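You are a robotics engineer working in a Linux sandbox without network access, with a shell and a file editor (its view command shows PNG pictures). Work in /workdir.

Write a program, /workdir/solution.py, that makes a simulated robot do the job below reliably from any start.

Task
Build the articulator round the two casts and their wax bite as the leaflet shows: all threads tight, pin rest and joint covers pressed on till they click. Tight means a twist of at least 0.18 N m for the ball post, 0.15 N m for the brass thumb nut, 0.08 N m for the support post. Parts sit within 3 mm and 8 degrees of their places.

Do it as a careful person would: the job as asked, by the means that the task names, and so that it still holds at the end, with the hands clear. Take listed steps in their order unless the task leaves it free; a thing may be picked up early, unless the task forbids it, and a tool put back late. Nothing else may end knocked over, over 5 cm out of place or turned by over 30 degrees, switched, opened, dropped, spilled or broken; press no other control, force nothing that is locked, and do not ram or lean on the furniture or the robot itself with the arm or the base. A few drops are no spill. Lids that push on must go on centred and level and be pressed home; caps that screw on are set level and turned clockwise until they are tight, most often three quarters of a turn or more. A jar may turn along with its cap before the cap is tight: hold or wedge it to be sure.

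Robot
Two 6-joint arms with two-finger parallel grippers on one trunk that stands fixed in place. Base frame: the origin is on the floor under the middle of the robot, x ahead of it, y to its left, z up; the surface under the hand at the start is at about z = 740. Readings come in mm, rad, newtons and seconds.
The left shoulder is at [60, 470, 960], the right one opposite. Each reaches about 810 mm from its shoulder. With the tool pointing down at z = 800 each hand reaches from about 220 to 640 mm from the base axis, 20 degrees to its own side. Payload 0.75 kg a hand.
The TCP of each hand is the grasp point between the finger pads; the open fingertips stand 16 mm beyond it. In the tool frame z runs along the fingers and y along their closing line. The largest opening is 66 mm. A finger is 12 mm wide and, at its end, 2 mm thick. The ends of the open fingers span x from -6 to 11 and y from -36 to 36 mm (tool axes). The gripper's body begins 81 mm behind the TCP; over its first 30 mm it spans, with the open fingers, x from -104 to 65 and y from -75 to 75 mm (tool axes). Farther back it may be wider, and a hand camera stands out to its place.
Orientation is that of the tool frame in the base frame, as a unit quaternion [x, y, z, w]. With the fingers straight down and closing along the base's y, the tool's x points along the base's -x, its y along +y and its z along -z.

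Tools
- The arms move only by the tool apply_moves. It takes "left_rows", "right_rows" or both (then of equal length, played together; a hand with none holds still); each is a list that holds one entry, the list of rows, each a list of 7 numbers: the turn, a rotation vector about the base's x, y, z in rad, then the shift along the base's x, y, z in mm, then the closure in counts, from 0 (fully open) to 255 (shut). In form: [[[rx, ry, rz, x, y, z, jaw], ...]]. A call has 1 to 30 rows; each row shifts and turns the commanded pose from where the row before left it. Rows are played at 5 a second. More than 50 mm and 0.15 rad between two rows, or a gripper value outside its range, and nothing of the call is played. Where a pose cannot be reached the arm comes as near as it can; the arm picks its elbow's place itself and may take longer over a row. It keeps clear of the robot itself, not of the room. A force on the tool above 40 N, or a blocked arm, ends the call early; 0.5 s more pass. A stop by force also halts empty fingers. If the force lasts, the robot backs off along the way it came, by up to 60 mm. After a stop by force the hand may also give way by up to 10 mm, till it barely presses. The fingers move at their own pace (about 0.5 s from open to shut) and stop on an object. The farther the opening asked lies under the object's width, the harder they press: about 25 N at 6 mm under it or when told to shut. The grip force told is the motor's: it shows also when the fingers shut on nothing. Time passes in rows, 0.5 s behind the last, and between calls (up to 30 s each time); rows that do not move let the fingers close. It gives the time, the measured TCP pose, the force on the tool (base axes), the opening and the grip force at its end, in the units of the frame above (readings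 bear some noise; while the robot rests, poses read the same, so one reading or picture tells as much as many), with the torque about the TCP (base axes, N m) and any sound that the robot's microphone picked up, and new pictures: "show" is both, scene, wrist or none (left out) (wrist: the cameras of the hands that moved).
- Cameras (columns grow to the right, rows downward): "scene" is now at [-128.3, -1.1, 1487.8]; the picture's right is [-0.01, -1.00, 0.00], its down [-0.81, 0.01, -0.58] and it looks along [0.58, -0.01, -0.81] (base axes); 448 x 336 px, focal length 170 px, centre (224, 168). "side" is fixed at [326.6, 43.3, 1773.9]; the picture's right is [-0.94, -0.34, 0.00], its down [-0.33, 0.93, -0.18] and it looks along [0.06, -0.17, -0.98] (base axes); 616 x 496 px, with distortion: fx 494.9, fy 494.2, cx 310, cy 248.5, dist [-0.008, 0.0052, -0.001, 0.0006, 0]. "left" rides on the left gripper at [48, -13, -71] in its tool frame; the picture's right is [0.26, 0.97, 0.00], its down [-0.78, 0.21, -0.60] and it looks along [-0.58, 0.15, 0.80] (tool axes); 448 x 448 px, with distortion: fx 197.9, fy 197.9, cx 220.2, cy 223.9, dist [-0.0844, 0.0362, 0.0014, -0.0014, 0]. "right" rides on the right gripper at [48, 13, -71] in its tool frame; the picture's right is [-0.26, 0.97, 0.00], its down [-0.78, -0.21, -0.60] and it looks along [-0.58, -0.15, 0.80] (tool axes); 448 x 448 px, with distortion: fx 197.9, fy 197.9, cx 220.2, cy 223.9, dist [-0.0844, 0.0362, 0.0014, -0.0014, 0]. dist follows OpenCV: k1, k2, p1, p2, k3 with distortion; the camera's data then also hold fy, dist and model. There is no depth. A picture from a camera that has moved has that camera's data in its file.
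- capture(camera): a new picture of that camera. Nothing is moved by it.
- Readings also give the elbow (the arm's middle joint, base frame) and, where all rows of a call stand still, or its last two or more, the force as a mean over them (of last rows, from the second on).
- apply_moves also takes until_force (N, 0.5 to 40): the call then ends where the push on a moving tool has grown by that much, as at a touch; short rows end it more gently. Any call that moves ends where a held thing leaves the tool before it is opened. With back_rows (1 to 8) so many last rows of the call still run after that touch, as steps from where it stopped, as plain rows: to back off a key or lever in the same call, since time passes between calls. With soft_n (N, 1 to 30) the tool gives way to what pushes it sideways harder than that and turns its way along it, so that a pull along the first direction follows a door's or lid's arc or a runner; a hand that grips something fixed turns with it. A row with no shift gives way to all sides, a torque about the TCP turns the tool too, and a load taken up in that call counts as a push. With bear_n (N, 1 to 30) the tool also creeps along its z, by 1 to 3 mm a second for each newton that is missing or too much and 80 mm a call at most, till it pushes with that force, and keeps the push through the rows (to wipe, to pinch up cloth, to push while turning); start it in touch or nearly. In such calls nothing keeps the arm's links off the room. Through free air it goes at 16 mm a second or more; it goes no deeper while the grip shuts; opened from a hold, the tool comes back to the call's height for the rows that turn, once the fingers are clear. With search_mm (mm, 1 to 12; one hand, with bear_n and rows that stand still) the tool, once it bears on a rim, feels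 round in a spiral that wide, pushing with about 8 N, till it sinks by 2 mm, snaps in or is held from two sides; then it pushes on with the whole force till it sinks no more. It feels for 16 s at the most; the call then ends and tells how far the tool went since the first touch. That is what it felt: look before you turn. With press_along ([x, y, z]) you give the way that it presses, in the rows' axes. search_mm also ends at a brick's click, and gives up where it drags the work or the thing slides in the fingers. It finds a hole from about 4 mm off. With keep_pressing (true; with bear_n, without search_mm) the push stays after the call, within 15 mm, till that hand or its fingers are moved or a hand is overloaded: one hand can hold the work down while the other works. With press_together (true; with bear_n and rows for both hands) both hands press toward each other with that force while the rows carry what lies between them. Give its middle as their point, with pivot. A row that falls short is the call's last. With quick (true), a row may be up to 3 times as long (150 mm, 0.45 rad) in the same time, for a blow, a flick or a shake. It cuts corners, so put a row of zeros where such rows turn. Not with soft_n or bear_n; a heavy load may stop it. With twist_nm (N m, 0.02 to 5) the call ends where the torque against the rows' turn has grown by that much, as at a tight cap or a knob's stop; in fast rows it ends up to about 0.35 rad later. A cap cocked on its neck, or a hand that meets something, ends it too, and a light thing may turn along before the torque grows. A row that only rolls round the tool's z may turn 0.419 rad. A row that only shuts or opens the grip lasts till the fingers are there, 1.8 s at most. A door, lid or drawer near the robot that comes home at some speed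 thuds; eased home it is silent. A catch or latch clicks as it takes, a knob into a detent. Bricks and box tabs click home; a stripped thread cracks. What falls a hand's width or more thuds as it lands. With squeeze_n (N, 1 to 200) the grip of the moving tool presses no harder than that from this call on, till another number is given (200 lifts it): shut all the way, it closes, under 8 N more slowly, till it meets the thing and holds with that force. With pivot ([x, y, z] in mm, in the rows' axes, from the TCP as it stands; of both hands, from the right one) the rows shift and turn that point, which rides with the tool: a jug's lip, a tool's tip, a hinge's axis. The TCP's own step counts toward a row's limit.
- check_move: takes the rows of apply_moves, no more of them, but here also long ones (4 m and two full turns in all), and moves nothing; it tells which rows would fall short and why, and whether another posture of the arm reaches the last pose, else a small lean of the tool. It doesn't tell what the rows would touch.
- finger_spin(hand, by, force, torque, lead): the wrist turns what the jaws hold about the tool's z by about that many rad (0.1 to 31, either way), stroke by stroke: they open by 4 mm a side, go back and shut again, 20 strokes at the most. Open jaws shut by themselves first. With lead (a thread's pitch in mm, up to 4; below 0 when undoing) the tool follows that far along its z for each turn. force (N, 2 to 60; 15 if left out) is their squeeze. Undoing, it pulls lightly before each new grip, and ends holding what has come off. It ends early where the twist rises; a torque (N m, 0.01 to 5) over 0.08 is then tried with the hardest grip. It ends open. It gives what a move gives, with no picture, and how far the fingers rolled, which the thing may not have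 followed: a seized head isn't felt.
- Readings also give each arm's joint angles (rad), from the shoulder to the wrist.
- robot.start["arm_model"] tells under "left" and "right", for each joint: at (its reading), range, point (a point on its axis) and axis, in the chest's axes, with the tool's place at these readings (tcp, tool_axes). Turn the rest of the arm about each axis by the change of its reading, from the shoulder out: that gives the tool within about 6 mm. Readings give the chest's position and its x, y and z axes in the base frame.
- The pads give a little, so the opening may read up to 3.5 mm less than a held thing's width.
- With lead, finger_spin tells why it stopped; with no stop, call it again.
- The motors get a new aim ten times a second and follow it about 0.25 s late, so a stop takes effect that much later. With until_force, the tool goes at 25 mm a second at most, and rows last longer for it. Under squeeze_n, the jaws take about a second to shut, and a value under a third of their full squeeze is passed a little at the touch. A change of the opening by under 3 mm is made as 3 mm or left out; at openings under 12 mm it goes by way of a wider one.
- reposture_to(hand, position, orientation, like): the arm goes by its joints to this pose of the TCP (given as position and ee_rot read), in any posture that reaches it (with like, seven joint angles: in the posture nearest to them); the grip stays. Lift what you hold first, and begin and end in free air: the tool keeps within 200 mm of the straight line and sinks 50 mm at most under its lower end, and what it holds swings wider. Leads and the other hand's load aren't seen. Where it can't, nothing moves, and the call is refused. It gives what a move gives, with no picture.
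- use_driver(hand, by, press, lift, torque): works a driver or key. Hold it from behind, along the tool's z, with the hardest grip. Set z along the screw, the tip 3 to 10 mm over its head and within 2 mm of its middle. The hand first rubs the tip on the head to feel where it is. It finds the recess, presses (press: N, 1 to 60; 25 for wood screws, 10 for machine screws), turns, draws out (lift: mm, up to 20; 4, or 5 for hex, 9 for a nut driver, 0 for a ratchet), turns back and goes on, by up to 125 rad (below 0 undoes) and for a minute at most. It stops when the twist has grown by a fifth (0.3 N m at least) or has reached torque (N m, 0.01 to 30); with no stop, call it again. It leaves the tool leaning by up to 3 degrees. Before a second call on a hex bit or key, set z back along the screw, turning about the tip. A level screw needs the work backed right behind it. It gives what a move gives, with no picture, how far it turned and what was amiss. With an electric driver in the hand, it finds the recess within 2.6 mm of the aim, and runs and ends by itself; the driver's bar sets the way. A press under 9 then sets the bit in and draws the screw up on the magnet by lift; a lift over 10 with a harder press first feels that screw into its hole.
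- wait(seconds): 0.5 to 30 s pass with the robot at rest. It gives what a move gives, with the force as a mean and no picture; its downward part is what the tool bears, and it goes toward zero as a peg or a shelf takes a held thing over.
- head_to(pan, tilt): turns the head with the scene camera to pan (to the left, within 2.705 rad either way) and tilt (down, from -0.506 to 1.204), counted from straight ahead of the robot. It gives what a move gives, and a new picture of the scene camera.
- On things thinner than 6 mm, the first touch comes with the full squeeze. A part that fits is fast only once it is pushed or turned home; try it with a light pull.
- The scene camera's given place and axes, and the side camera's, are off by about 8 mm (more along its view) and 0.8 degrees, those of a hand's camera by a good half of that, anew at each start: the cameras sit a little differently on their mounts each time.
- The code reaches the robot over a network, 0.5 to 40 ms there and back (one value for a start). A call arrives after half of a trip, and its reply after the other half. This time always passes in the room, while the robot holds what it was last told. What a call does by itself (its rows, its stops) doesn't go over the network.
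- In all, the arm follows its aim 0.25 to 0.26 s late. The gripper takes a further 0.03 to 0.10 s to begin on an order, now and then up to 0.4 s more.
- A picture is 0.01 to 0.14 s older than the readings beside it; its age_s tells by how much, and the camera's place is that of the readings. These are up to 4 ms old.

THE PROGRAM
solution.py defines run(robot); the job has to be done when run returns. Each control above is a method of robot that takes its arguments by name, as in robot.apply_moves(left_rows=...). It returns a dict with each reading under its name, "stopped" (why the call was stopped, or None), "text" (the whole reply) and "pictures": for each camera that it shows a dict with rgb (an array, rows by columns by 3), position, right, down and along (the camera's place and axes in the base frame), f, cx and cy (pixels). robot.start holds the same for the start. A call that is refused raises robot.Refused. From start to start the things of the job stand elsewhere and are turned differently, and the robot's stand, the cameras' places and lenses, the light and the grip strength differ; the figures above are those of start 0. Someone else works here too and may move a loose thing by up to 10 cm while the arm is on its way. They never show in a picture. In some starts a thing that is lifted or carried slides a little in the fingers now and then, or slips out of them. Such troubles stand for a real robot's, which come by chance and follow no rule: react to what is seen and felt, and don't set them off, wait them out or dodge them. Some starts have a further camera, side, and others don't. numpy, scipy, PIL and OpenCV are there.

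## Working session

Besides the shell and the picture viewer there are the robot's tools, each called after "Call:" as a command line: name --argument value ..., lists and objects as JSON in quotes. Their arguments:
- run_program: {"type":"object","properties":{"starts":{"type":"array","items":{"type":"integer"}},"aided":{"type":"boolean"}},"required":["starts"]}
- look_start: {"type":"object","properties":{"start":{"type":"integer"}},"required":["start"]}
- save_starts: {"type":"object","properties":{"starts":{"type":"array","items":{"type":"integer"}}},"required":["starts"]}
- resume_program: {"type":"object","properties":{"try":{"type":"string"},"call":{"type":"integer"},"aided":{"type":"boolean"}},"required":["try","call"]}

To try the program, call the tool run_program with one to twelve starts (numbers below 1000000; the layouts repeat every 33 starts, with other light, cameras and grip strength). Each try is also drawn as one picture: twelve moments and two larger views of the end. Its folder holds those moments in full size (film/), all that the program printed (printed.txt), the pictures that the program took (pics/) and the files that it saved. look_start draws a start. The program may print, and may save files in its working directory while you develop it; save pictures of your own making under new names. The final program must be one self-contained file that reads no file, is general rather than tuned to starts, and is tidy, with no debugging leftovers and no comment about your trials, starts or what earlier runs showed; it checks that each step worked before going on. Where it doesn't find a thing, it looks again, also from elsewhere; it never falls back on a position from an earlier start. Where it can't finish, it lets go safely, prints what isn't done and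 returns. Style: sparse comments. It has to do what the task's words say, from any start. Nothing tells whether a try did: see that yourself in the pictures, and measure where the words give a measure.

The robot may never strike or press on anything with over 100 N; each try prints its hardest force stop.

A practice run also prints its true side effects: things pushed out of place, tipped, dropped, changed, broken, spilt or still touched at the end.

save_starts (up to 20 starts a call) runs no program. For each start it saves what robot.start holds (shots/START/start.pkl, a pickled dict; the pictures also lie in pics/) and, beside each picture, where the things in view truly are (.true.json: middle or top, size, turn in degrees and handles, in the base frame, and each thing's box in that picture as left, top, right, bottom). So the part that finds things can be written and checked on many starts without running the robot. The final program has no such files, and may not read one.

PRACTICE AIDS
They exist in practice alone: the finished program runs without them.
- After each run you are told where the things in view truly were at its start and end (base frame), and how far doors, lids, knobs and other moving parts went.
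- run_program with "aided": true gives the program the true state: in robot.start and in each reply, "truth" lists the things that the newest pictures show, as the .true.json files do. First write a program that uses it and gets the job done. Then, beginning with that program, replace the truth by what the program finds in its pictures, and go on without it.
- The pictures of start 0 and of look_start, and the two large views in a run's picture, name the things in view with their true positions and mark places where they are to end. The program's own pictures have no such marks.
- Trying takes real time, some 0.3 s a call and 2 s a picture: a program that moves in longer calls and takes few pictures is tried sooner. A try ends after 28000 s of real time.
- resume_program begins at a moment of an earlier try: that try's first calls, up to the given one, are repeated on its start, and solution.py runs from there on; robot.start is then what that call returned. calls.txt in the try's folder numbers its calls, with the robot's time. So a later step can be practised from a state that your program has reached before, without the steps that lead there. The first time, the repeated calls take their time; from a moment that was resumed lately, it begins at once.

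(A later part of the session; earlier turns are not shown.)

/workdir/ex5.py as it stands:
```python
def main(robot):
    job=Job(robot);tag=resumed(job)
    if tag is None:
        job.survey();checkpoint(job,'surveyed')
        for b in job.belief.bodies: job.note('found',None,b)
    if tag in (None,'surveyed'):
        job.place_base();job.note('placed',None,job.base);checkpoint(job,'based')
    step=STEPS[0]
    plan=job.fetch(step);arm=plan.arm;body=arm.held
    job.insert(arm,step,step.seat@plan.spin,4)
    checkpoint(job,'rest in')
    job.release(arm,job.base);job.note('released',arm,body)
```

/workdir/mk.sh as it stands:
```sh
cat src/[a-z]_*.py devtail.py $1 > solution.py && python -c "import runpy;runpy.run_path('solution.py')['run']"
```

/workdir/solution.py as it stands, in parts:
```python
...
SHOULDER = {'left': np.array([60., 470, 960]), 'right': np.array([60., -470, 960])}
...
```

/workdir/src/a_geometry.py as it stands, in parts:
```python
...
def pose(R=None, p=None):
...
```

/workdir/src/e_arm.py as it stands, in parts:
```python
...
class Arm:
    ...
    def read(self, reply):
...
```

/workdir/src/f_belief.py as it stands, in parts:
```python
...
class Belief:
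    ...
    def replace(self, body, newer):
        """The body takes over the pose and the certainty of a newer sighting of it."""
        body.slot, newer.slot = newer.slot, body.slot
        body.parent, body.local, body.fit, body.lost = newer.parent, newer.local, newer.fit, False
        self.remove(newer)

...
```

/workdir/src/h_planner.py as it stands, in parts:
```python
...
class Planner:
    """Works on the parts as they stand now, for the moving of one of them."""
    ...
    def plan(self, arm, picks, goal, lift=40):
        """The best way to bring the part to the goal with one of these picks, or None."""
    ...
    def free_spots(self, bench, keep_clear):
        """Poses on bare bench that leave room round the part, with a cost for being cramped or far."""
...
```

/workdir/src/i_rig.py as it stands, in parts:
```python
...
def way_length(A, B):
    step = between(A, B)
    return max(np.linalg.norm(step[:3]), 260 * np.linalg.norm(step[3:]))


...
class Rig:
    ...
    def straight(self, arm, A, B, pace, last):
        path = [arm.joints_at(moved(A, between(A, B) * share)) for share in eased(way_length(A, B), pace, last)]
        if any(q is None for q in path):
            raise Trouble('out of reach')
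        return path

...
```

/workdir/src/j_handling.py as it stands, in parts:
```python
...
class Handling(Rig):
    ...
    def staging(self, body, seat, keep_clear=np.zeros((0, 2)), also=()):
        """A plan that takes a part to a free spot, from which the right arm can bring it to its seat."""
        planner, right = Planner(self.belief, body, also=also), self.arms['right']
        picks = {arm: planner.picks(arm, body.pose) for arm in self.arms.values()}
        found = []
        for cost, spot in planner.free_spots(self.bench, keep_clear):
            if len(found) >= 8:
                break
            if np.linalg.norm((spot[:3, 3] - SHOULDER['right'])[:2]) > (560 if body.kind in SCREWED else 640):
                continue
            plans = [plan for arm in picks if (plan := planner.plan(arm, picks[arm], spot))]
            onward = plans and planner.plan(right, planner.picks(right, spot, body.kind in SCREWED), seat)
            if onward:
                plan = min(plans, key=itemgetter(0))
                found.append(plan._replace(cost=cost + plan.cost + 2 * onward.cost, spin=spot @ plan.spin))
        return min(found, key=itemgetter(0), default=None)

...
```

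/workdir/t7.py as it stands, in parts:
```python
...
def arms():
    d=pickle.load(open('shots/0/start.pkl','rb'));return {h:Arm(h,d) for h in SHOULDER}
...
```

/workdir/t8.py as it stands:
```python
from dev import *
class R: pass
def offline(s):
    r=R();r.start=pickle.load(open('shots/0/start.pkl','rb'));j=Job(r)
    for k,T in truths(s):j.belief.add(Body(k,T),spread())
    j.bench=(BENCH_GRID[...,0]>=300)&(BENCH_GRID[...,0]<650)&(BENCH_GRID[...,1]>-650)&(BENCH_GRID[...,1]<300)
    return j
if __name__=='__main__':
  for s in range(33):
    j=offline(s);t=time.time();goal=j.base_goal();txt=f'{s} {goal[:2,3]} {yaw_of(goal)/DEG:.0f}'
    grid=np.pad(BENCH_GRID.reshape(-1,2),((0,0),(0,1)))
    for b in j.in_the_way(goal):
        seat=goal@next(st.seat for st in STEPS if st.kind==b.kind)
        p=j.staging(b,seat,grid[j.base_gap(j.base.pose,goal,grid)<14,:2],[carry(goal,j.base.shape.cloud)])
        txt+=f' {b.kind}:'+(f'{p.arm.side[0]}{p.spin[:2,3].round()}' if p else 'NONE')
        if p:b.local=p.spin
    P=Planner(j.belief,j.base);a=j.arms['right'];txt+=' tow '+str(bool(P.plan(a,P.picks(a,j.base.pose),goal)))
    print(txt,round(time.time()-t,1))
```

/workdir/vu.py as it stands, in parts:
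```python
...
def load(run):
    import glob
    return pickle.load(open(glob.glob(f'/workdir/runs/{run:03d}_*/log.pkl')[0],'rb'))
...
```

```bash
cd /workdir && cat src/f_belief.py src/g_finder.py dev.py
```

```text
# ---------------------------------------------------------------- what is where

TABLE = 740.0


def spread(lateral=0.0, height=0.0, tilt=0.0, spin=0.0):
    """Standard deviations of a pose, from mm and degrees."""
    return np.array([lateral, lateral, height, tilt * DEG, tilt * DEG, spin * DEG])


class Bench:
    pose = np.eye(4)

    @staticmethod
    def twist(size):
        return np.zeros((6, size))


class Body:
    """A part, placed in the frame of what carries it: the bench, a hand or the base."""

    def __init__(self, kind, local):
        self.kind, self.shape, self.local = kind, SHAPES[kind], local
        self.parent, self.slot, self.fit, self.lost = Bench, None, None, False

    @property
    def pose(self):
        return self.parent.pose @ self.local

    def correct(self, step):
        self.local = moved(self.local, step)

    def twist(self, size):
        G = self.parent.twist(size)
        G[:, self.slot] += lever(self.pose[:3, 3]) @ both_axes(self.parent.pose[:3, :3])
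        return G


class Belief:
    """One Kalman filter over the arms' errors and the poses of all parts."""

    def __init__(self, arms):
        self.arms, self.bodies, self.P = arms, [], np.zeros((0, 0))
        for arm in arms:
            self.grow(arm, arm.prior())

    def grow(self, member, covariance):
        n = len(self.P)
        self.P = np.pad(self.P, (0, len(covariance)))
        member.slot = np.arange(n, len(self.P))
        self.P[n:, n:] = covariance

    def add(self, body, sigma):
        self.grow(body, np.diag(sigma ** 2))
        self.bodies.append(body)

    def remove(self, body):
        self.bodies.remove(body)
        self.P = np.delete(np.delete(self.P, body.slot, 0), body.slot, 1)
        for other in self.bodies:
            other.slot = other.slot - 6 * (other.slot[0] > body.slot[0])

    def replace(self, body, newer):
        """The body takes over the pose and the certainty of a newer sighting of it."""
        body.slot, newer.slot = newer.slot, body.slot
        body.parent, body.local, body.fit, body.lost = newer.parent, newer.local, newer.fit, False
        self.remove(newer)

    def state(self):
        return [arm.error.copy() for arm in self.arms], [body.local for body in self.bodies], self.P.copy()

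    def restore(self, state):
        for arm, error in zip(self.arms, state[0]):
            arm.error = error.copy()
        for body, local in zip(self.bodies, state[1]):
            body.local = local
        self.P = state[2].copy()

    def correct(self, step):
        for member in self.arms + self.bodies:
            member.correct(step[member.slot])

    def loosen(self, body, sigma):
        self.P[body.slot, body.slot] += sigma ** 2

    def reset(self, body, parent, local, sigma):
        body.parent, body.local = parent, local
        self.P[body.slot], self.P[:, body.slot] = 0, 0
        self.loosen(body, sigma)

    def relative(self, body, other, axes=None):
        """How the body moves against the other with each entry, about its origin, in the other's axes."""
        G = body.twist(len(self.P)) - other.twist(len(self.P))
        return both_axes((other.pose if axes is None else axes)[:3, :3].T) @ lever(-body.pose[:3, 3]) @ G

    def hand_over(self, body, parent, sigma):
        F = np.eye(len(self.P))
        F[body.slot] = self.relative(body, parent)
        body.local, body.parent = inv(parent.pose) @ body.pose, parent
        self.P = F @ self.P @ F.T
        self.loosen(body, sigma)

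    def fade(self, arm, before):
        """Lets an arm's local error go stale by the way it has come since joint angles `before`."""
        keep = np.exp(-np.linalg.norm((arm.q - before) * [1, 1, 1, 1, 1, 0.5]) / 0.6 - 0.01)
        local = arm.slot[arm.LOCAL]
        arm.error[arm.LOCAL] *= keep
        self.P[local] *= keep
        self.P[:, local] *= keep
        self.P[local, local] += (1 - keep ** 2) * LOCAL_SPREAD ** 2

    def update(self, H, miss, sigma):
        gain = self.P @ H.T @ np.linalg.inv(H @ self.P @ H.T + np.diag(np.square(sigma)))
        self.correct(gain @ miss)
        self.P -= gain @ H @ self.P
        self.P = (self.P + self.P.T) / 2

    def expect(self, body, other, local, sigma):
        """Takes it as known that the body has about this pose in the other's frame."""
        self.update(self.relative(body, other), between(inv(other.pose) @ body.pose, local), sigma)


class View:
    """One wrist picture, to which the belief is fitted."""
    FLOOR = np.diag(spread(0.08, 0.15, 0.15, 0.1) ** 2)

    def __init__(self, belief, arm, picture):
        self.belief, self.arm, self.picture = belief, arm, picture

    @property
    def camera(self):
        return self.arm.pose @ self.arm.mount

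    def scene(self, also=()):
        """Shapes and their poses in the camera's frame: the bodies, in which lost ones are void, then the hands."""
        eye = inv(self.camera)
        scene = [(VOID if body.lost and body not in also else body.shape, eye @ body.pose) for body in self.belief.bodies]
        for arm in self.belief.arms:
            T = eye @ arm.pose
            scene += [(FINGERS[sign], T @ shift(y=sign * arm.width / 2)) for sign in FINGERS]
            scene += [(PALM, T)] * (arm is not self.arm)
        return scene

    def edges(self, bodies):
        return Edges(self.picture, self.scene(bodies), [self.belief.bodies.index(body) for body in bodies])

    def in_sight(self, body):
        corners = carry(inv(self.camera) @ body.pose, body.shape.corners[::7])
        return (self.picture.inside(self.picture.project(corners)) & (corners[:, 2] < 480)).mean() > 0.25

    def align(self, body):
        """Pulls the belief to the best whole-pixel match of one body, where it is too vague for the edge fit."""
        camera = self.camera
        origin = carry(inv(camera), body.pose[:3, 3])
        middle = carry(inv(camera) @ body.pose, (body.shape.low + body.shape.high) / 2)
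        slope = (self.picture.project(middle + 0.01 * np.eye(3)) - self.picture.project(middle)).T / 0.01
        H = slope @ lever(origin - middle)[:3] @ self.belief.relative(body, self.arm, camera)
        S = H @ self.belief.P @ H.T + np.eye(2)
        if np.trace(S) < 7:
            return
        edges = self.edges([body])
        if len(edges.owner) < 12:
            return
        reach = int(min(3.5 * np.sqrt(np.trace(S)), 45))
        stride = 1 + (reach > 16)
        shifts = np.mgrid[-reach:reach + 1:stride, -reach:reach + 1:stride].reshape(2, -1).T
        away = ((shifts @ np.linalg.inv(S)) * shifts).sum(1)
        shifts, away = shifts[away < 16], away[away < 16]
        score = edges.search(shifts) - 0.01 * away
        if score.max() > 0.4:
            self.belief.update(H, shifts[score.argmax()], np.full(2, 1 + body.shape.high[0] / middle[2] * 5))

    def settle(self, bodies, rounds):
        """Iterated update from the bodies' edges. Sets each body's `fit`: the share of its outline found."""
        belief, total = self.belief, np.zeros(len(self.belief.P))
        P, n = belief.P, 6 * len(bodies)
        for round_left in reversed(range(rounds)):
            camera = self.camera
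            H = np.vstack([belief.relative(body, self.arm, camera) for body in bodies])
            S = H @ belief.P @ H.T
            if round_left == rounds - 1:
                vague = S
            edges = self.edges(bodies)
            member = np.array([belief.bodies.index(body) for body in bodies])[:, None] == edges.owner
            which = member.argmax(0)
            origins = carry(inv(camera), [body.pose[:3, 3] for body in bodies])

            def slopes(plane):
                g = plane / edges.point[:, 2:]
                return np.c_[g, np.cross(edges.point - origins[which], g)]

            J = slopes(np.c_[edges.normal, -(edges.normal * edges.point[:, :2]).sum(1) / edges.point[:, 2]]
                       * self.picture.focal[0])
            blocks = np.array([vague[k:k + 6, k:k + 6] for k in range(0, n, 6)])
            sigma = np.sqrt(np.maximum(np.einsum('ni,nij,nj->n', J, blocks[which], J), 0))
            reach = np.clip(2.5 * sigma + 1.2, 1.6, 7)
            edges.measure(reach)
            J, miss = slopes(edges.plane), -(edges.plane * edges.point).sum(1) / edges.point[:, 2]
            trust = edges.found * edges.strength * np.where(edges.known, 1, 0.3) / 0.3 ** 2
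            trust = trust / (1 + (member @ edges.found) / 80)[which]
            rest, done = miss, H @ total
            for scale in (reach / 2, reach / 4 + 0.2, reach / 8 + 0.35, 0.5):
                A, b = np.zeros((n, n)), np.zeros(n)
                weight = trust / (1 + (rest / scale) ** 2) ** 1.5
                for k, own in enumerate(member):
                    at = slice(6 * k, 6 * k + 6)
                    A[at, at], b[at] = self.information(J[own], miss[own], weight[own])
                inverse = np.linalg.inv(np.eye(n) + A @ S)
                pull = inverse @ (b + A @ done)
                rest = miss - (J * (S @ pull - done).reshape(-1, 6)[which]).sum(1)
            step = P @ H.T @ pull
            belief.correct(step - total)
            total, vague = step, (S - S @ inverse @ A @ S) * 4 + vague * 0.15
        P = P - P @ H.T @ inverse @ A @ H @ P
        belief.P = (P + P.T) / 2
        good = edges.found & (np.abs(rest) < 1) & (edges.strength > 0.45)
        counts = np.where(edges.known, 1, 0.3)
        for body, own in zip(bodies, member):
            body.fit = (good * counts)[own].sum() / counts[own].sum() if counts[own].sum() > 8 else None

    def information(self, J, miss, weight):
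        """Normal equations of one body's edges, less what blur and model errors could explain."""
        total = weight.sum() + 0.25 ** -2
        swell = weight @ J
        A = J.T @ (J * weight[:, None]) - np.outer(swell, swell) / total
        b = J.T @ (weight * miss) - swell * (weight @ miss) / total
        soften = np.linalg.inv(np.eye(6) + A @ self.FLOOR)
        return soften @ A, soften @ b

    def spin(self, plate):
        """Sets the turn of a round plate from the key or boss on its top."""
        width, depth, height, contrast = BOSSES[plate.kind]
        turns = np.arange(-0.5, 0.5, 1 / 180) * PERIODS[plate.kind]
        corners, T = rectangle(1, 1), inv(self.camera) @ plate.pose
        rim = np.vstack([a + np.outer(np.linspace(0.05, 0.95, n), b - a) for a, b, n in
                         zip(corners, np.roll(corners, -1, 0), 2 * [int(depth), int(width)])])
        scores = 0
        for margin in (-2.5, 2.5):
            ring = np.c_[rim * (width + margin, depth + margin), np.full(len(rim), height)]
            pixels = self.picture.project(np.array([carry(T @ turn(Z, angle), ring) for angle in turns]))
            scores = scores - np.sign(margin) * (self.picture.sample(pixels, self.picture.soft) @ contrast).mean(1)
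        H = self.belief.relative(plate, plate.parent, plate.pose)[5:]
        self.belief.P += np.outer(H[0], H[0]) * 0.5 ** 2
        self.belief.update(H, [turns[scores.argmax()]], [T[2, 3] / 60 * DEG])

    def track(self, bodies=None, rounds=3):
        """Fits the belief to the picture, leaving out bodies that aren't where they are believed to be."""
        for body in self.belief.bodies:
            body.fit = None
        bodies = [body for body in bodies or self.belief.bodies if self.in_sight(body)]
        start = self.belief.state()
        while bodies:
            for body in sorted(bodies, key=lambda body: PLAINNESS.index(body.kind)):
                self.align(body)
            self.settle(bodies, rounds)
            strays = [body for body in bodies if body.fit is not None and body.fit < 0.45]
            for body in bodies:
                body.lost = body.lost if body.fit is None else body in strays
            if not strays:
                break
            self.belief.restore(start)
            bodies = [body for body in bodies if body not in strays]


PLAINNESS = ('green', 'red', 'rest', 'upper', 'lower', 'wax', 'base', 'bar', 'arm', 'plaster', 'nut', 'ball',
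             'cover', 'pin', 'pillar', 'support')
VOID = Shape(hole(0.01, 0))
PERIODS = {'green': np.pi, 'red': np.pi / 2, 'bar': np.pi}
BOSSES = {'green': (23, 9.5, 14, (1, 0, 0)), 'red': (12, 12, 12.5, (0, -1, 0))}


# ---------------------------------------------------------------- finding parts

# For each kind: how many there are, the colours that give it away, their middle and its turns to try.
SIGNS = {
    'green': (1, ['green'], (0, 0, 8), 1), 'red': (1, ['red'], (0, 0, 7), 1), 'rest': (1, ['orange'], (0, 0, 9), 1),
    'upper': (1, ['sky'], (0, 2, 18), 24), 'lower': (1, ['yellow', 'brass'], (0, 2, 11), 24),
    'wax': (1, ['pink'], (0, -3, 6), 24), 'base': (1, ['blue'], (0, 14, 10), 120), 'bar': (1, ['blue'], (0, 0, 7), 60),
    'arm': (1, ['blue'], (0, 27, 6), 120), 'plaster': (2, ['white'], (0, 2, 12), 24),
    'nut': (1, ['brass', 'yellow'], (0, 0, 7), 1), 'ball': (2, ['brass', 'yellow'], (0, 0, 9), 1),
    'cover': (2, ['black'], (0, 0, 8), 1), 'pin': (1, ['red'], (0, 0, 121), 1),
    'pillar': (2, ['black'], (0, 0, 70), 1), 'support': (1, ['black'], (0, 0, 38), 1),
}
HOLDER_FLOOR = 6.0
BENCH = np.array([[250, -720], [770, 480]])
BENCH_GRID = np.mgrid[BENCH[0, 0]:BENCH[1, 0]:10, BENCH[0, 1]:BENCH[1, 1]:10].transpose(1, 2, 0)
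PLAIN = ['table', 'blue', 'sky', 'green', 'red', 'orange', 'pink', 'yellow', 'brass', 'white', 'black']


class Finder:
    """Finds parts that stand upright on the bench in one view and adds them to the belief."""

    def __init__(self, view):
        self.view, self.belief, self.picture = view, view.belief, view.picture
        columns, rows = self.picture.size
        self.rays = self.picture.rays(np.mgrid[:rows, :columns][::-1].transpose(1, 2, 0)).reshape(rows, columns, 3)
        hands = cast(view.scene()[len(self.belief.bodies):], self.rays[::2, ::2].reshape(-1, 3))[3] >= 0
        hands = cv2.resize(hands.reshape(rows // 2, -1).astype(np.uint8), (columns, rows))
        self.hidden = cv2.dilate(hands, np.ones((3, 3))) > 0
        ground = self.ground(self.rays, TABLE)[..., :2]
        bench = ((ground > BENCH[0] + 60) & (ground < BENCH[1] - 110)).all(-1) & ~self.hidden
        colours = self.picture.soft - np.median(self.picture.soft[bench if bench.sum() > 500 else ~self.hidden], 0)
        index = np.array([COLOUR_INDEX[name] for name in PLAIN])
        cost = [(((colours - COLOURS[i]) / COLOUR_SPREADS[i]) ** 2).sum(-1) + 2 * np.log(COLOUR_SPREADS[i]).sum()
                for i in index]
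        self.colour = np.where(self.hidden, COLOUR_INDEX['hand'], index[np.argmin(cost, 0)])

    def ground(self, rays, height):
        camera = self.view.camera
        way = rays @ camera[:3, :3].T
        return camera[:3, 3] + way * ((height - camera[2, 3]) / np.minimum(way[..., 2], -1e-3))[..., None]

    def bare_bench(self):
        """Which cells of the bench grid show the bench top."""
        points = carry(inv(self.view.camera), np.pad(BENCH_GRID, ((0, 0), (0, 0), (0, 1)), constant_values=TABLE))
        pixels = self.picture.project(points)
        bare = cv2.erode(np.uint8(self.colour == COLOUR_INDEX['table']), np.ones((3, 3)))
        return (self.picture.sample(pixels, np.float32(bare)) > 0.99) & self.picture.inside(pixels) & (points[..., 2] < 400)

    def blobs(self, kind, floor):
        """Patches of a kind's colour that no known part explains, with the place each stands for."""
        _, colours, middle, _ = SIGNS[kind]
        mask = np.isin(self.colour, [COLOUR_INDEX[name] for name in colours]).astype(np.uint8)
        count, labels, stats, centres = cv2.connectedComponentsWithStats(cv2.morphologyEx(mask, cv2.MORPH_OPEN, np.ones((2, 2))))
        known = self.view.scene()
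        for number in np.flatnonzero(stats[1:, 4] >= 12) + 1:
            place = self.ground(self.picture.rays(centres[number])[0], floor + middle[2])
            scale = carry(inv(self.view.camera), place)[2] / self.picture.focal[0]
            if (place[:2] < BENCH[0]).any() or (place[:2] > BENCH[1]).any() or not 0.2 < scale < 1.7:
                continue
            blob = labels == number
            if 0.35 < stats[number, 4] * scale ** 2 / SIGN_AREAS[kind] < 3.2:
                if (cast(known, self.rays[blob][::3])[3] >= 0).mean() < 0.5:
                    yield blob, place

    def plans(self, kind, blob, place):
        """Poses worth trying: a flat part's plan is matched to the blob, others are turned on the spot."""
        _, colours, middle, turns = SIGNS[kind]
        yaws = np.arange(turns) * PERIODS.get(kind, 2 * np.pi) / turns
        if colours != ['blue']:
            return [pose(rot(Z * yaw), place) @ pose(p=np.negative(middle)) for yaw in yaws]
        grid = place + 2 * np.mgrid[:1, -90:91, -90:91][::-1, 0].transpose(1, 2, 0)
        pixels = self.picture.project(carry(inv(self.view.camera), grid))
        evidence = self.picture.sample(pixels, np.where(self.hidden, 0, blob * 2 - 1.0)) * self.picture.inside(pixels, 0)
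        found = []
        for yaw in yaws:
            T, plan = turn(Z, yaw) @ pose(p=np.negative(middle)), np.zeros((121, 121), np.float32)
            for solid in SHAPES[kind].solids:
                cv2.fillConvexPoly(plan, cv2.convexHull(np.int32(carry(T, solid.corners)[:, :2] * 8 + 960)), 1, 8, 4)
            _, score, _, at = cv2.minMaxLoc(cv2.matchTemplate(np.float32(evidence), plan, cv2.TM_CCORR))
            found.append((score, pose(p=grid[at[1] + 60, at[0] + 60]) @ T))
        return [T for _, T in sorted(found, key=lambda entry: -entry[0])[:5]]

    def best_pose(self, kind, blob, place):
        camera, hands = self.view.camera, self.view.scene()[len(self.belief.bodies):]
        reach = int(np.clip(40 * SHAPES[kind].high[0] / carry(inv(camera), place)[2], 3, 8))
        shifts = np.mgrid[-reach:reach + 1, -reach:reach + 1].reshape(2, -1).T
        best = 0, None
        for T in self.plans(kind, blob, place):
            edges = Edges(self.picture, [(SHAPES[kind], inv(camera) @ T)] + hands, [0])
            if len(edges.owner) >= 10:
                score = edges.search(shifts)
                if score.max() > best[0]:
                    pixel = self.picture.project(carry(inv(camera), place)) + shifts[score.argmax()]
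                    best = score.max(), pose(p=self.ground(self.picture.rays(pixel)[0], place[2]) - place) @ T
        return best

    def agreement(self, body, blob):
        """Overlap of the blob with the body's own colour, share of the body in view, share of bench round it."""
        scene = self.view.scene()
        corners = self.picture.project(carry(scene[self.belief.bodies.index(body)][1], body.shape.corners))
        low, high = np.clip([corners.min(0) - 8, corners.max(0) + 9], 0, self.picture.size).astype(int)
        box = np.s_[low[1]:high[1], low[0]:high[0]]
        size = self.colour[box].shape
        if not min(size):
            return 0, 0, 0, 0
        _, colour, _, owner = cast(scene, self.rays[box].reshape(-1, 3))
        own = (owner == self.belief.bodies.index(body)).reshape(size)
        names = SIGNS[body.kind][1] + ['hole'] * (body.kind == 'pillar')
        drawn = own & np.isin(colour, [COLOUR_INDEX[name] for name in names]).reshape(size)
        overlap = (drawn & blob[box]).sum() / max(drawn.sum() + (blob.sum() - (own & blob[box]).sum()), 1)
        inside = self.picture.inside(corners, 0)
        seen = inside.sum() - self.hidden[tuple(corners[inside].astype(int).T[::-1])].sum()
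        ring = (cv2.dilate(own.astype(np.uint8), np.ones((13, 13))) > cv2.dilate(own.astype(np.uint8), np.ones((5, 5))))
        ring &= (owner < 0).reshape(size)
        dull = [COLOUR_INDEX[name] for name in names + ['table', 'white', 'black', 'hand']]
        foreign = (own & ~np.isin(self.colour[box], dull)).sum() / max(own.sum(), 1)
        bench = (self.colour[box][ring] == COLOUR_INDEX['table']).sum() / max(ring.sum(), 1)
        return overlap, seen / len(corners), bench, 1 - foreign

    def find(self, kind):
        """Adds the most convincing new part of this kind to the belief and returns it, or None."""
        held_up = kind in ('pin', 'pillar')
        floor = TABLE + HOLDER_FLOOR * held_up
        tried = [(*self.best_pose(kind, blob, place), blob) for blob, place in self.blobs(kind, floor)]
        for score, T, blob in sorted(tried, key=lambda entry: -entry[0]):
            if score < 0.3:
                break
            before, body = self.belief.state(), Body(kind, T)
            self.belief.add(body, spread(2, 0.1, 0.1, 8))
            self.tie_to_camera(body)
            self.view.settle([body], 5)
            marks = np.r_[body.fit or 0, self.agreement(body, blob)]
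            if DEBUG: print('   try', kind, np.round(body.pose[:2, 3]), round(score, 2), marks)
            if (marks > PASS_MARKS.get(kind, (0.65, 0.6, 0.6, 0.45, 0.8))).all():
                if kind in BOSSES:
                    self.view.spin(body)
                return body
            self.belief.remove(body)
            self.belief.restore(before)
        return None

    def find_missing(self):
        """Looks for every kind of which a part is unknown or lost. A find takes the nearest lost one's place."""
        for kind, (count, *_) in SIGNS.items():
            while True:
                own = [body for body in self.belief.bodies if body.kind == kind]
                lost = [body for body in own if body.lost and body.parent is Bench]
                new = self.find(kind) if lost or len(own) < count else None
                if new is None:
                    break
                lost.sort(key=lambda body: np.linalg.norm(between(body.pose, new.pose)[:3]))
                if len(own) == count or (lost and np.linalg.norm(between(lost[0].pose, new.pose)[:3]) < 20):
                    self.belief.replace(lost[0], new)

    def tie_to_camera(self, body):
        """A new body's place on the bench is only as sure as the camera that saw it."""
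        ray = body.pose[:3, 3] - self.view.camera[:3, 3]
        slide = np.zeros((6, 6))
        slide[[0, 1, 5], [0, 1, 5]] = 1
        slide[:2, 2] = -ray[:2] / ray[2]
        F = np.eye(len(self.belief.P))
        F[body.slot] -= slide @ self.belief.relative(body, self.view.arm, Bench.pose)
        F[np.ix_(body.slot, body.slot)] = np.eye(6)
        self.belief.P = F @ self.belief.P @ F.T


SIGN_AREAS = {'green': 2500, 'red': 2400, 'rest': 1100, 'upper': 2900, 'lower': 2900, 'wax': 1700, 'base': 12500,
              'bar': 3800, 'arm': 7500, 'plaster': 2700, 'nut': 800, 'ball': 650, 'cover': 700, 'pin': 350,
              'pillar': 55, 'support': 110}
PASS_MARKS = {'plaster': (0.52, 0.68, 0.8, 0.6, 0.9), 'support': (0.62, 0.3, 0.9, 0.75, 0.9),
              'pillar': (0.62, 0.35, 0.9, 0.1, 0.85), 'pin': (0.6, 0.55, 0.8, 0, 0.8)}
DEBUG = False
import glob,pickle,json,time,sys,os
from vu import crop,sheet
for _f in sorted(glob.glob('/workdir/src/[a-z]_*.py')): exec(compile(open(_f).read(),_f,'exec'))
np.set_printoptions(precision=2,suppress=True,linewidth=200)
KIND={'articulator base':'base','pillar':'pillar','cross bar':'bar','green mounting plate':'green','plaster block':'plaster','lower cast':'lower','wax bite':'wax','upper cast':'upper','red mounting plate':'red','upper arm':'arm','guide pin':'pin','ball post':'ball','pin rest':'rest'}
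def truth_pose(x):
    k=KIND[x['name']];s=SHAPES[k];R=rot(Z*x['yaw']*DEG);m=(s.low+s.high)/2;m[2]=0
    return k,pose(R,np.r_[x['centre'][:2],x['foot_top_z'][0]]-R@m)
def truths(s):
    t={}
    for c in ('side','scene','left','right'):
        f=f'/workdir/shots/{s%33}/pics/000_{c}.true.json'
        if os.path.exists(f):
            for x in json.load(open(f))['things']:
                if x['name'] in KIND: t[(x['name'],tuple(x['centre']))]=x
    return [truth_pose(x) for x in t.values()]
def replies(d):
    log=pickle.load(open(d+'/log.pkl','rb'));nums=sorted({int(os.path.basename(f)[:3]) for f in glob.glob(d+'/pics/*.png')})
    k=0
    for n,kw,o in log:
        if o['pictures']:
            for h,p in o['pictures'].items(): p['rgb']=cv2.imread(f'{d}/pics/{nums[k]:03d}_{h}.png')[:,:,::-1]
            k+=1
    return log
def overlay(pic,E,s=2,box=(0,0,448,448),g=.8):
    a=crop(pic.rgb.astype(np.uint8),*box,s,g,0)
    for i in range(len(E.owner)):
        p=(E.pixel[i]-box[:2]+.5)*s;ok=E.found[i] and abs(E.offset[i])<1
        col=((0,255,0) if E.known[i] else (255,255,0)) if ok else ((0,0,255) if E.found[i] else (255,0,255))
        cv2.circle(a,tuple((p*16).astype(int)),16 if s>=2 else 8,col,-1,cv2.LINE_AA,4)
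    return a[::-1,::-1].copy()
def show(view,**kw):
    E=view.edges([b for b in view.belief.bodies]);E.measure(2.);return overlay(view.picture,E,**kw)
S7=[0,4,5,7,9,11,14,16,20,23,27,30]
```

```bash
cd /workdir; cat vu.py; ls v | head -80; ls runs
```

```text
import numpy as np, cv2, pickle
def load(run):
    import glob
    return pickle.load(open(glob.glob(f'/workdir/runs/{run:03d}_*/log.pkl')[0],'rb'))
def shots(log):
    out=[];last=log[0][2]
    for n,kw,o in log[1:]:
        if 'left_position' in o:last=o
        if n=='capture':
            h=kw['camera'];out.append(dict(h=h,pic=o['pictures'][h],read=last,tag=o.get('tag'),truth=o.get('truth')))
    return out
def crop(rgb,x0,y0,x1,y1,s,gamma=1,grid=20):
    a=rgb[y0:y1,x0:x1,::-1].astype(np.float32)/255
    a=cv2.resize(a,None,fx=s,fy=s,interpolation=cv2.INTER_CUBIC).clip(0,1)**gamma
    a=(a*255).astype(np.uint8).copy()
    if grid:
        for x in range(-(-x0//grid)*grid,x1,grid):
            X=int((x-x0+.5)*s);cv2.line(a,(X,0),(X,8),(0,255,255));cv2.putText(a,str(x),(X-10,20),0,.35,(0,255,255))
            for y in range(-(-y0//grid)*grid,y1,grid): cv2.circle(a,(X,int((y-y0+.5)*s)),1,(0,255,255),-1)
        for y in range(-(-y0//grid)*grid,y1,grid):
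            Y=int((y-y0+.5)*s);cv2.line(a,(0,Y),(8,Y),(0,255,255));cv2.putText(a,str(y),(10,Y+4),0,.35,(0,255,255))
    return a
def sheet(ims,f,w=3):
    H=max(i.shape[0] for i in ims);W=max(i.shape[1] for i in ims)
    ims=[np.pad(i,((0,H-i.shape[0]),(0,W-i.shape[1]),(0,0))) for i in ims]
    while len(ims)%w:ims.append(ims[0]*0)
    cv2.imwrite(f,np.vstack([np.hstack(ims[i:i+w]) for i in range(0,len(ims),w)]))
a.png
b.png
c.png
002_start1
004_start1
005_start1
006_start1
006_start2
006_start3
007_start0
007_start11
007_start14
007_start16
007_start20
007_start23
007_start27
007_start30
007_start4
007_start5
007_start7
007_start9
008_start1
009_start1
```

View /workdir/start0/pics/000_side.png

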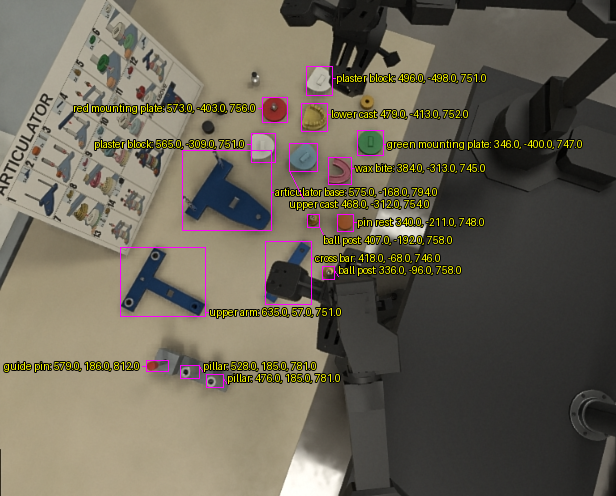

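```bash
cd /workdir && ls runs/005_start1 runs/005_start1/pics | head -30; python -c "
import json
d=json.load(open('shots/0/pics/000_side.true.json'))
for k,v in d.items():
    if k!='things': print(k,str(v)[:600])
for x in d['things']: print({k:v for k,v in x.items() if k not in('box',)})
"
```

```text
runs/005_start1:
calls.txt
film
film.png
log.pkl
pics
printed.txt
solution.py

runs/005_start1/pics:
000_left.json
000_left.png
000_right.json
000_right.png
000_scene.json
000_scene.png
000_side.json
000_side.png
078_right.json
078_right.png
081_right.json
081_right.png
083_right.json
083_right.png
085_right.json
085_right.png
088_right.json
088_right.png
090_right.json
090_right.png
time_s 0.0
{'name': 'articulator base', 'centre': [575.0, -168.0, 794.0], 'size': [144.0, 165.0, 108.0], 'yaw': -101.0, 'tilt': 0, 'foot_top_z': [740.0, 848.0]}
{'name': 'pillar', 'centre': [528.0, 185.0, 781.0], 'size': [20.0, 20.0, 70.0], 'yaw': -90.0, 'tilt': 0, 'foot_top_z': [746.0, 816.0]}
{'name': 'pillar', 'centre': [476.0, 185.0, 781.0], 'size': [20.0, 20.0, 70.0], 'yaw': -90.0, 'tilt': 0, 'foot_top_z': [746.0, 816.0]}
{'name': 'cross bar', 'centre': [418.0, -68.0, 746.0], 'size': [140.0, 24.0, 12.0], 'yaw': -103.0, 'tilt': 0, 'foot_top_z': [740.0, 752.0]}
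{'name': 'green mounting plate', 'centre': [346.0, -400.0, 747.0], 'size': [56.0, 56.0, 15.0], 'yaw': -73.0, 'tilt': 0, 'foot_top_z': [740.0, 755.0]}
{'name': 'plaster block', 'centre': [565.0, -309.0, 751.0], 'size': [58.0, 52.0, 22.0], 'yaw': -69.0, 'tilt': 0, 'foot_top_z': [740.0, 762.0]}
{'name': 'lower cast', 'centre': [479.0, -413.0, 752.0], 'size': [58.0, 52.0, 24.0], 'yaw': -87.0, 'tilt': 0, 'foot_top_z': [740.0, 764.0]}
{'name': 'wax bite', 'centre': [384.0, -313.0, 745.0], 'size': [59.0, 45.0, 11.0], 'yaw': -85.0, 'tilt': 0, 'foot_top_z': [740.0, 751.0]}
{'name': 'upper cast', 'centre': [468.0, -312.0, 754.0], 'size': [58.0, 52.0, 29.0], 'yaw': -117.0, 'tilt': 0, 'foot_top_z': [740.0, 769.0]}
{'name': 'plaster block', 'centre': [496.0, -498.0, 751.0], 'size': [58.0, 52.0, 22.0], 'yaw': -101.0, 'tilt': 0, 'foot_top_z': [740.0, 762.0]}
{'name': 'red mounting plate', 'centre': [573.0, -403.0, 756.0], 'size': [56.0, 56.0, 32.0], 'yaw': -106.0, 'tilt': 0, 'foot_top_z': [740.0, 772.0]}
{'name': 'upper arm', 'centre': [635.0, 57.0, 751.0], 'size': [140.0, 155.0, 22.0], 'yaw': -97.0, 'tilt': 0, 'foot_top_z': [740.0, 762.0]}
{'name': 'guide pin', 'centre': [579.0, 186.0, 812.0], 'size': [16.0, 16.0, 131.0], 'yaw': -90.0, 'tilt': 2, 'foot_top_z': [746.0, 878.0]}
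{'name': 'ball post', 'centre': [336.0, -96.0, 758.0], 'size': [26.0, 26.0, 36.0], 'yaw': -83.0, 'tilt': 0, 'foot_top_z': [740.0, 776.0]}
{'name': 'ball post', 'centre': [407.0, -192.0, 758.0], 'size': [26.0, 26.0, 36.0], 'yaw': -97.0, 'tilt': 0, 'foot_top_z': [740.0, 776.0]}
{'name': 'pin rest', 'centre': [340.0, -211.0, 748.0], 'size': [34.0, 34.0, 16.0], 'yaw': -96.0, 'tilt': 0, 'foot_top_z': [740.0, 756.0]}
```

```bash
cd /workdir && python - <<'E'
import re
p='src/j_handling.py';s=open(p).read()
s=s.replace("""        planner, right = Planner(self.belief, body, also=also), self.arms['right']
        picks = {arm: planner.picks(arm, body.pose) for arm in self.arms.values()}
        found = []
        for cost, spot in planner.free_spots(self.bench, keep_clear):""","""        planner, later, right = Planner(self.belief, body), Planner(self.belief, body, also=also), self.arms['right']
        picks = {arm: planner.picks(arm, body.pose) for arm in self.arms.values()}
        found = []
        for cost, spot in planner.free_spots(self.bench, keep_clear):""")
s=s.replace("onward = plans and planner.plan(right, planner.picks(right, spot, body.kind in SCREWED), seat)","onward = plans and later.plan(right, later.picks(right, spot, body.kind in SCREWED), seat)")
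open(p,'w').write(s)
E
timeout 550 python t8.py
```

```text
0 [ 390. -120.] -125 bar:r[350.  80.] ball:r[ 310. -280.] ball:r[ 410. -460.] tow True 2.8
1 [370. -90.] -140 ball:r[ 390. -340.] ball:r[ 530. -260.] rest:r[ 330. -500.] tow True 5.1
2 [ 410. -120.] -140 wax:r[ 370. -320.] ball:r[ 310. -200.] ball:r[ 310. -260.] rest:r[ 390. -480.] tow True 5.1
3 [ 390. -135.] -95 ball:r[ 430. -480.] tow True 1.3
4 [ 370. -105.] -140 ball:r[ 310. -280.] ball:r[ 310. -360.] rest:r[ 370. -520.] tow True 4.3
5 [ 390. -120.] -125 ball:r[ 310. -300.] ball:r[310.   0.] tow True 2.4
6 [ 410. -135.] -125 ball:r[310. -20.] tow True 1.4
7 [ 410. -135.] -125 ball:r[ 310. -160.] tow True 1.2
8 [ 390. -135.] -110 ball:r[310.   0.] tow True 1.2
9 [ 390. -150.] -110 ball:r[310.   0.] tow True 1.3
10 [ 390. -135.] -95 ball:r[350.   0.] tow True 1.1
11 [ 390. -135.] -125 ball:r[310. -20.] ball:r[ 430. -460.] tow True 2.5
12 [ 410. -150.] -140 ball:r[310.  20.] tow True 1.6
13 [ 410. -135.] -125 ball:r[ 370. -320.] rest:r[ 550. -400.] tow True 4.5
14 [ 370. -150.] -140 ball:r[310. -20.] ball:r[ 530. -380.] rest:r[450. -20.] tow True 4.7
15 [ 410. -135.] -140 ball:r[310.  20.] ball:r[ 310. -240.] tow True 2.2
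16 [370. -75.] -140 ball:r[ 390. -340.] ball:r[ 310. -320.] rest:r[ 410. -480.] tow True 4.5
17 [ 410. -135.] -125 ball:r[310. -20.] rest:r[ 410. -360.] tow True 3.7
18 [ 390. -135.] -95 ball:r[ 310. -240.] ball:r[370. -20.] tow True 3.0
19 [ 370. -105.] -140 ball:r[ 310. -260.] ball:r[ 430. -320.] rest:r[ 410. -500.] tow True 5.2
20 [ 370. -105.] -140 ball:r[310.  20.] ball:r[ 310. -320.] tow True 2.5
21 [370. -75.] -140 ball:r[ 550. -240.] ball:r[ 310. -360.] tow True 2.9
22 [ 390. -120.] -125 ball:r[310.  20.] ball:r[ 410. -400.] tow True 2.7
23 [ 390. -150.] -110 ball:r[410. -40.] rest:r[ 330. -240.] tow True 4.4
24 [ 390. -120.] -125 ball:r[ 310. -260.] ball:r[ 410. -420.] tow True 2.8
25 [ 390. -135.] -110 ball:r[310.   0.] tow True 1.6
26 [390. -90.] -140 ball:r[ 390. -340.] ball:r[ 310. -320.] rest:r[ 510. -260.] tow True 6.7
27 [ 410. -135.] -140 ball:r[310.  20.] tow True 1.3
28 [390. -90.] -140 ball:r[ 310. -260.] rest:r[ 410. -280.] tow True 4.8
29 [ 370. -105.] -140 ball:r[ 310. -280.] ball:r[ 430. -360.] rest:r[ 410. -500.] tow True 4.8
30 [ 390. -120.] -125 ball:r[310.   0.] tow True 1.3
31 [ 410. -120.] -140 ball:r[ 310. -220.] rest:r[ 410. -320.] tow True 4.2
32 [ 390. -135.] -110 ball:r[ 310. -300.] ball:r[ 310. -200.] tow True 2.7
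```

```bash
cd /workdir && sh mk.sh ex5.py && wc -l solution.py
```

```text
1722 solution.py
```

Call:
run_program --starts '[8]' --aided true

```text
start 8: the program ran to its end; ended at 0 s after 0 calls; force stops 0; side effects: none; picture: runs/010_start8/film.png
truly, at the start (base frame, mm): articulator base middle [506.0, -162.0, 794.0], turned -95.0 degrees; pillar middle [528.0, 185.0, 781.0], turned -90.0 degrees; pillar middle [476.0, 185.0, 781.0], turned -90.0 degrees; cross bar middle [400.0, 37.0, 746.0], turned -106.0 degrees; green mounting plate middle [349.0, -412.0, 747.0], turned -80.0 degrees; plaster block middle [568.0, -308.0, 751.0], turned -88.0 degrees; lower cast middle [490.0, -389.0, 752.0], turned -77.0 degrees; wax bite middle [377.0, -301.0, 745.0], turned -56.0 degrees; upper cast middle [458.0, -298.0, 754.0], turned -88.0 degrees; plaster block middle [504.0, -504.0, 751.0], turned -99.0 degrees; red mounting plate middle [621.0, -436.0, 756.0], turned -88.0 degrees; upper arm middle [587.0, 63.0, 751.0], turned -90.0 degrees; guide pin middle [579.0, 186.0, 812.0], turned -90.0 degrees; ball post middle [475.0, 6.0, 758.0], turned -90.0 degrees; ball post middle [317.0, -133.0, 758.0], turned -89.0 degrees; pin rest middle [344.0, -205.0, 748.0], turned -102.0 degrees
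truly, at the end (base frame, mm): articulator base middle [506.0, -162.0, 794.0], turned -95.0 degrees; pillar middle [528.0, 185.0, 781.0], turned -90.0 degrees; pillar middle [476.0, 185.0, 781.0], turned -90.0 degrees; cross bar middle [400.0, 37.0, 746.0], turned -106.0 degrees; green mounting plate middle [349.0, -412.0, 747.0], turned -80.0 degrees; plaster block middle [568.0, -308.0, 751.0], turned -88.0 degrees; lower cast middle [490.0, -389.0, 752.0], turned -77.0 degrees; wax bite middle [377.0, -301.0, 745.0], turned -56.0 degrees; upper cast middle [458.0, -298.0, 754.0], turned -88.0 degrees; plaster block middle [504.0, -504.0, 751.0], turned -99.0 degrees; red mounting plate middle [621.0, -436.0, 756.0], turned -88.0 degrees; upper arm middle [587.0, 63.0, 751.0], turned -90.0 degrees; guide pin middle [579.0, 186.0, 812.0], turned -90.0 degrees; ball post middle [475.0, 6.0, 758.0], turned -90.0 degrees; ball post middle [317.0, -133.0, 758.0], turned -89.0 degrees; pin rest middle [344.0, -205.0, 748.0], turned -102.0 degrees
^^^^^^^^^^^^^^^^^^^^^^^^^^^^
  File "solution.py", line 1348, in travel
    path = self.straight(arm, start, A, 30, 8) * (way_length(start, A) > 2) + across
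           ~~~~~~~~~~~~~~~~~~~~~~~~~~~~~~~~~~~~^~~~~~~~~~~~~~~~~~~~~~~~~~~~
TypeError: can't multiply sequence by non-int of type 'numpy.bool'
```

```bash
cd /workdir && python - <<'E'
p='src/i_rig.py';s=open(p).read()
s=s.replace("path = self.straight(arm, start, A, 30, 8) * (way_length(start, A) > 2) + across","path = (self.straight(arm, start, A, 30, 8) if way_length(start, A) > 2 else []) + across")
open(p,'w').write(s)
E
cat > mock.py <<'E'
# dev only: crude kinematic stand-in with rendered pictures, to shake out plain bugs
from dev import *
class Mock:
    class Refused(Exception): pass
    def __init__(s,n):
        s.st=pickle.load(open(f'/workdir/shots/{n}/start.pkl','rb'));s.start=s.st
        s.T={h:pose(Rotation.from_quat(s.st[h+'_ee_rot']).as_matrix(),s.st[h+'_position']) for h in SHOULDER}
E
sh mk.sh ex5.py
```

```text
(no output)
```

Call:
run_program --starts '[8]' --aided true

```text
start 8: the program ran to its end; ended at 97 s after 30 calls; force stops 0; side effects: none; picture: runs/011_start8/film.png
truly, at the start (base frame, mm): articulator base middle [506.0, -162.0, 794.0], turned -95.0 degrees; pillar middle [528.0, 185.0, 781.0], turned -90.0 degrees; pillar middle [476.0, 185.0, 781.0], turned -90.0 degrees; cross bar middle [400.0, 37.0, 746.0], turned -106.0 degrees; green mounting plate middle [349.0, -412.0, 747.0], turned -80.0 degrees; plaster block middle [568.0, -308.0, 751.0], turned -88.0 degrees; lower cast middle [490.0, -389.0, 752.0], turned -77.0 degrees; wax bite middle [377.0, -301.0, 745.0], turned -56.0 degrees; upper cast middle [458.0, -298.0, 754.0], turned -88.0 degrees; plaster block middle [504.0, -504.0, 751.0], turned -99.0 degrees; red mounting plate middle [621.0, -436.0, 756.0], turned -88.0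 degrees; upper arm middle [587.0, 63.0, 751.0], turned -90.0 degrees; guide pin middle [579.0, 186.0, 812.0], turned -90.0 degrees; ball post middle [475.0, 6.0, 758.0], turned -90.0 degrees; ball post middle [317.0, -133.0, 758.0], turned -89.0 degrees; pin rest middle [344.0, -205.0, 748.0], turned -102.0 degrees
truly, at the end (base frame, mm): articulator base middle [464.0, -149.0, 794.0], turned -105.0 degrees; pillar middle [528.0, 185.0, 781.0], turned -90.0 degrees; pillar middle [476.0, 185.0, 781.0], turned -90.0 degrees; cross bar middle [400.0, 37.0, 746.0], turned -106.0 degrees; green mounting plate middle [349.0, -412.0, 747.0], turned -80.0 degrees; plaster block middle [568.0, -308.0, 751.0], turned -88.0 degrees; lower cast middle [490.0, -389.0, 752.0], turned -77.0 degrees; wax bite middle [377.0, -301.0, 745.0], turned -56.0 degrees; upper cast middle [458.0, -298.0, 754.0], turned -88.0 degrees; plaster block middle [504.0, -504.0, 751.0], turned -99.0 degrees; red mounting plate middle [621.0, -436.0, 756.0], turned -88.0 degrees; upper arm middle [587.0, 63.0, 751.0], turned -90.0 degrees; guide pin middle [579.0, 186.0, 812.0], turned -90.0 degrees; ball post middle [475.0, 6.0, 758.0], turned -90.0 degrees; ball post middle [327.0, 16.0, 758.0], turned -86.0 degrees; pin rest middle [344.0, -205.0, 748.0], turned -102.0 degrees
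^^^^^^^^^^^^^^^^^^^^^^^^^^^^^^^^^^^^^^^^^^^^^^
  File "solution.py", line 1307, in follow
    raise Trouble('a move was stopped: ' + self.reply['stopped'])
<run_path>.Trouble: a move was stopped: stopped in row 7 (right hand): the held thing left the tool; the commanded pose is now the measured one
```

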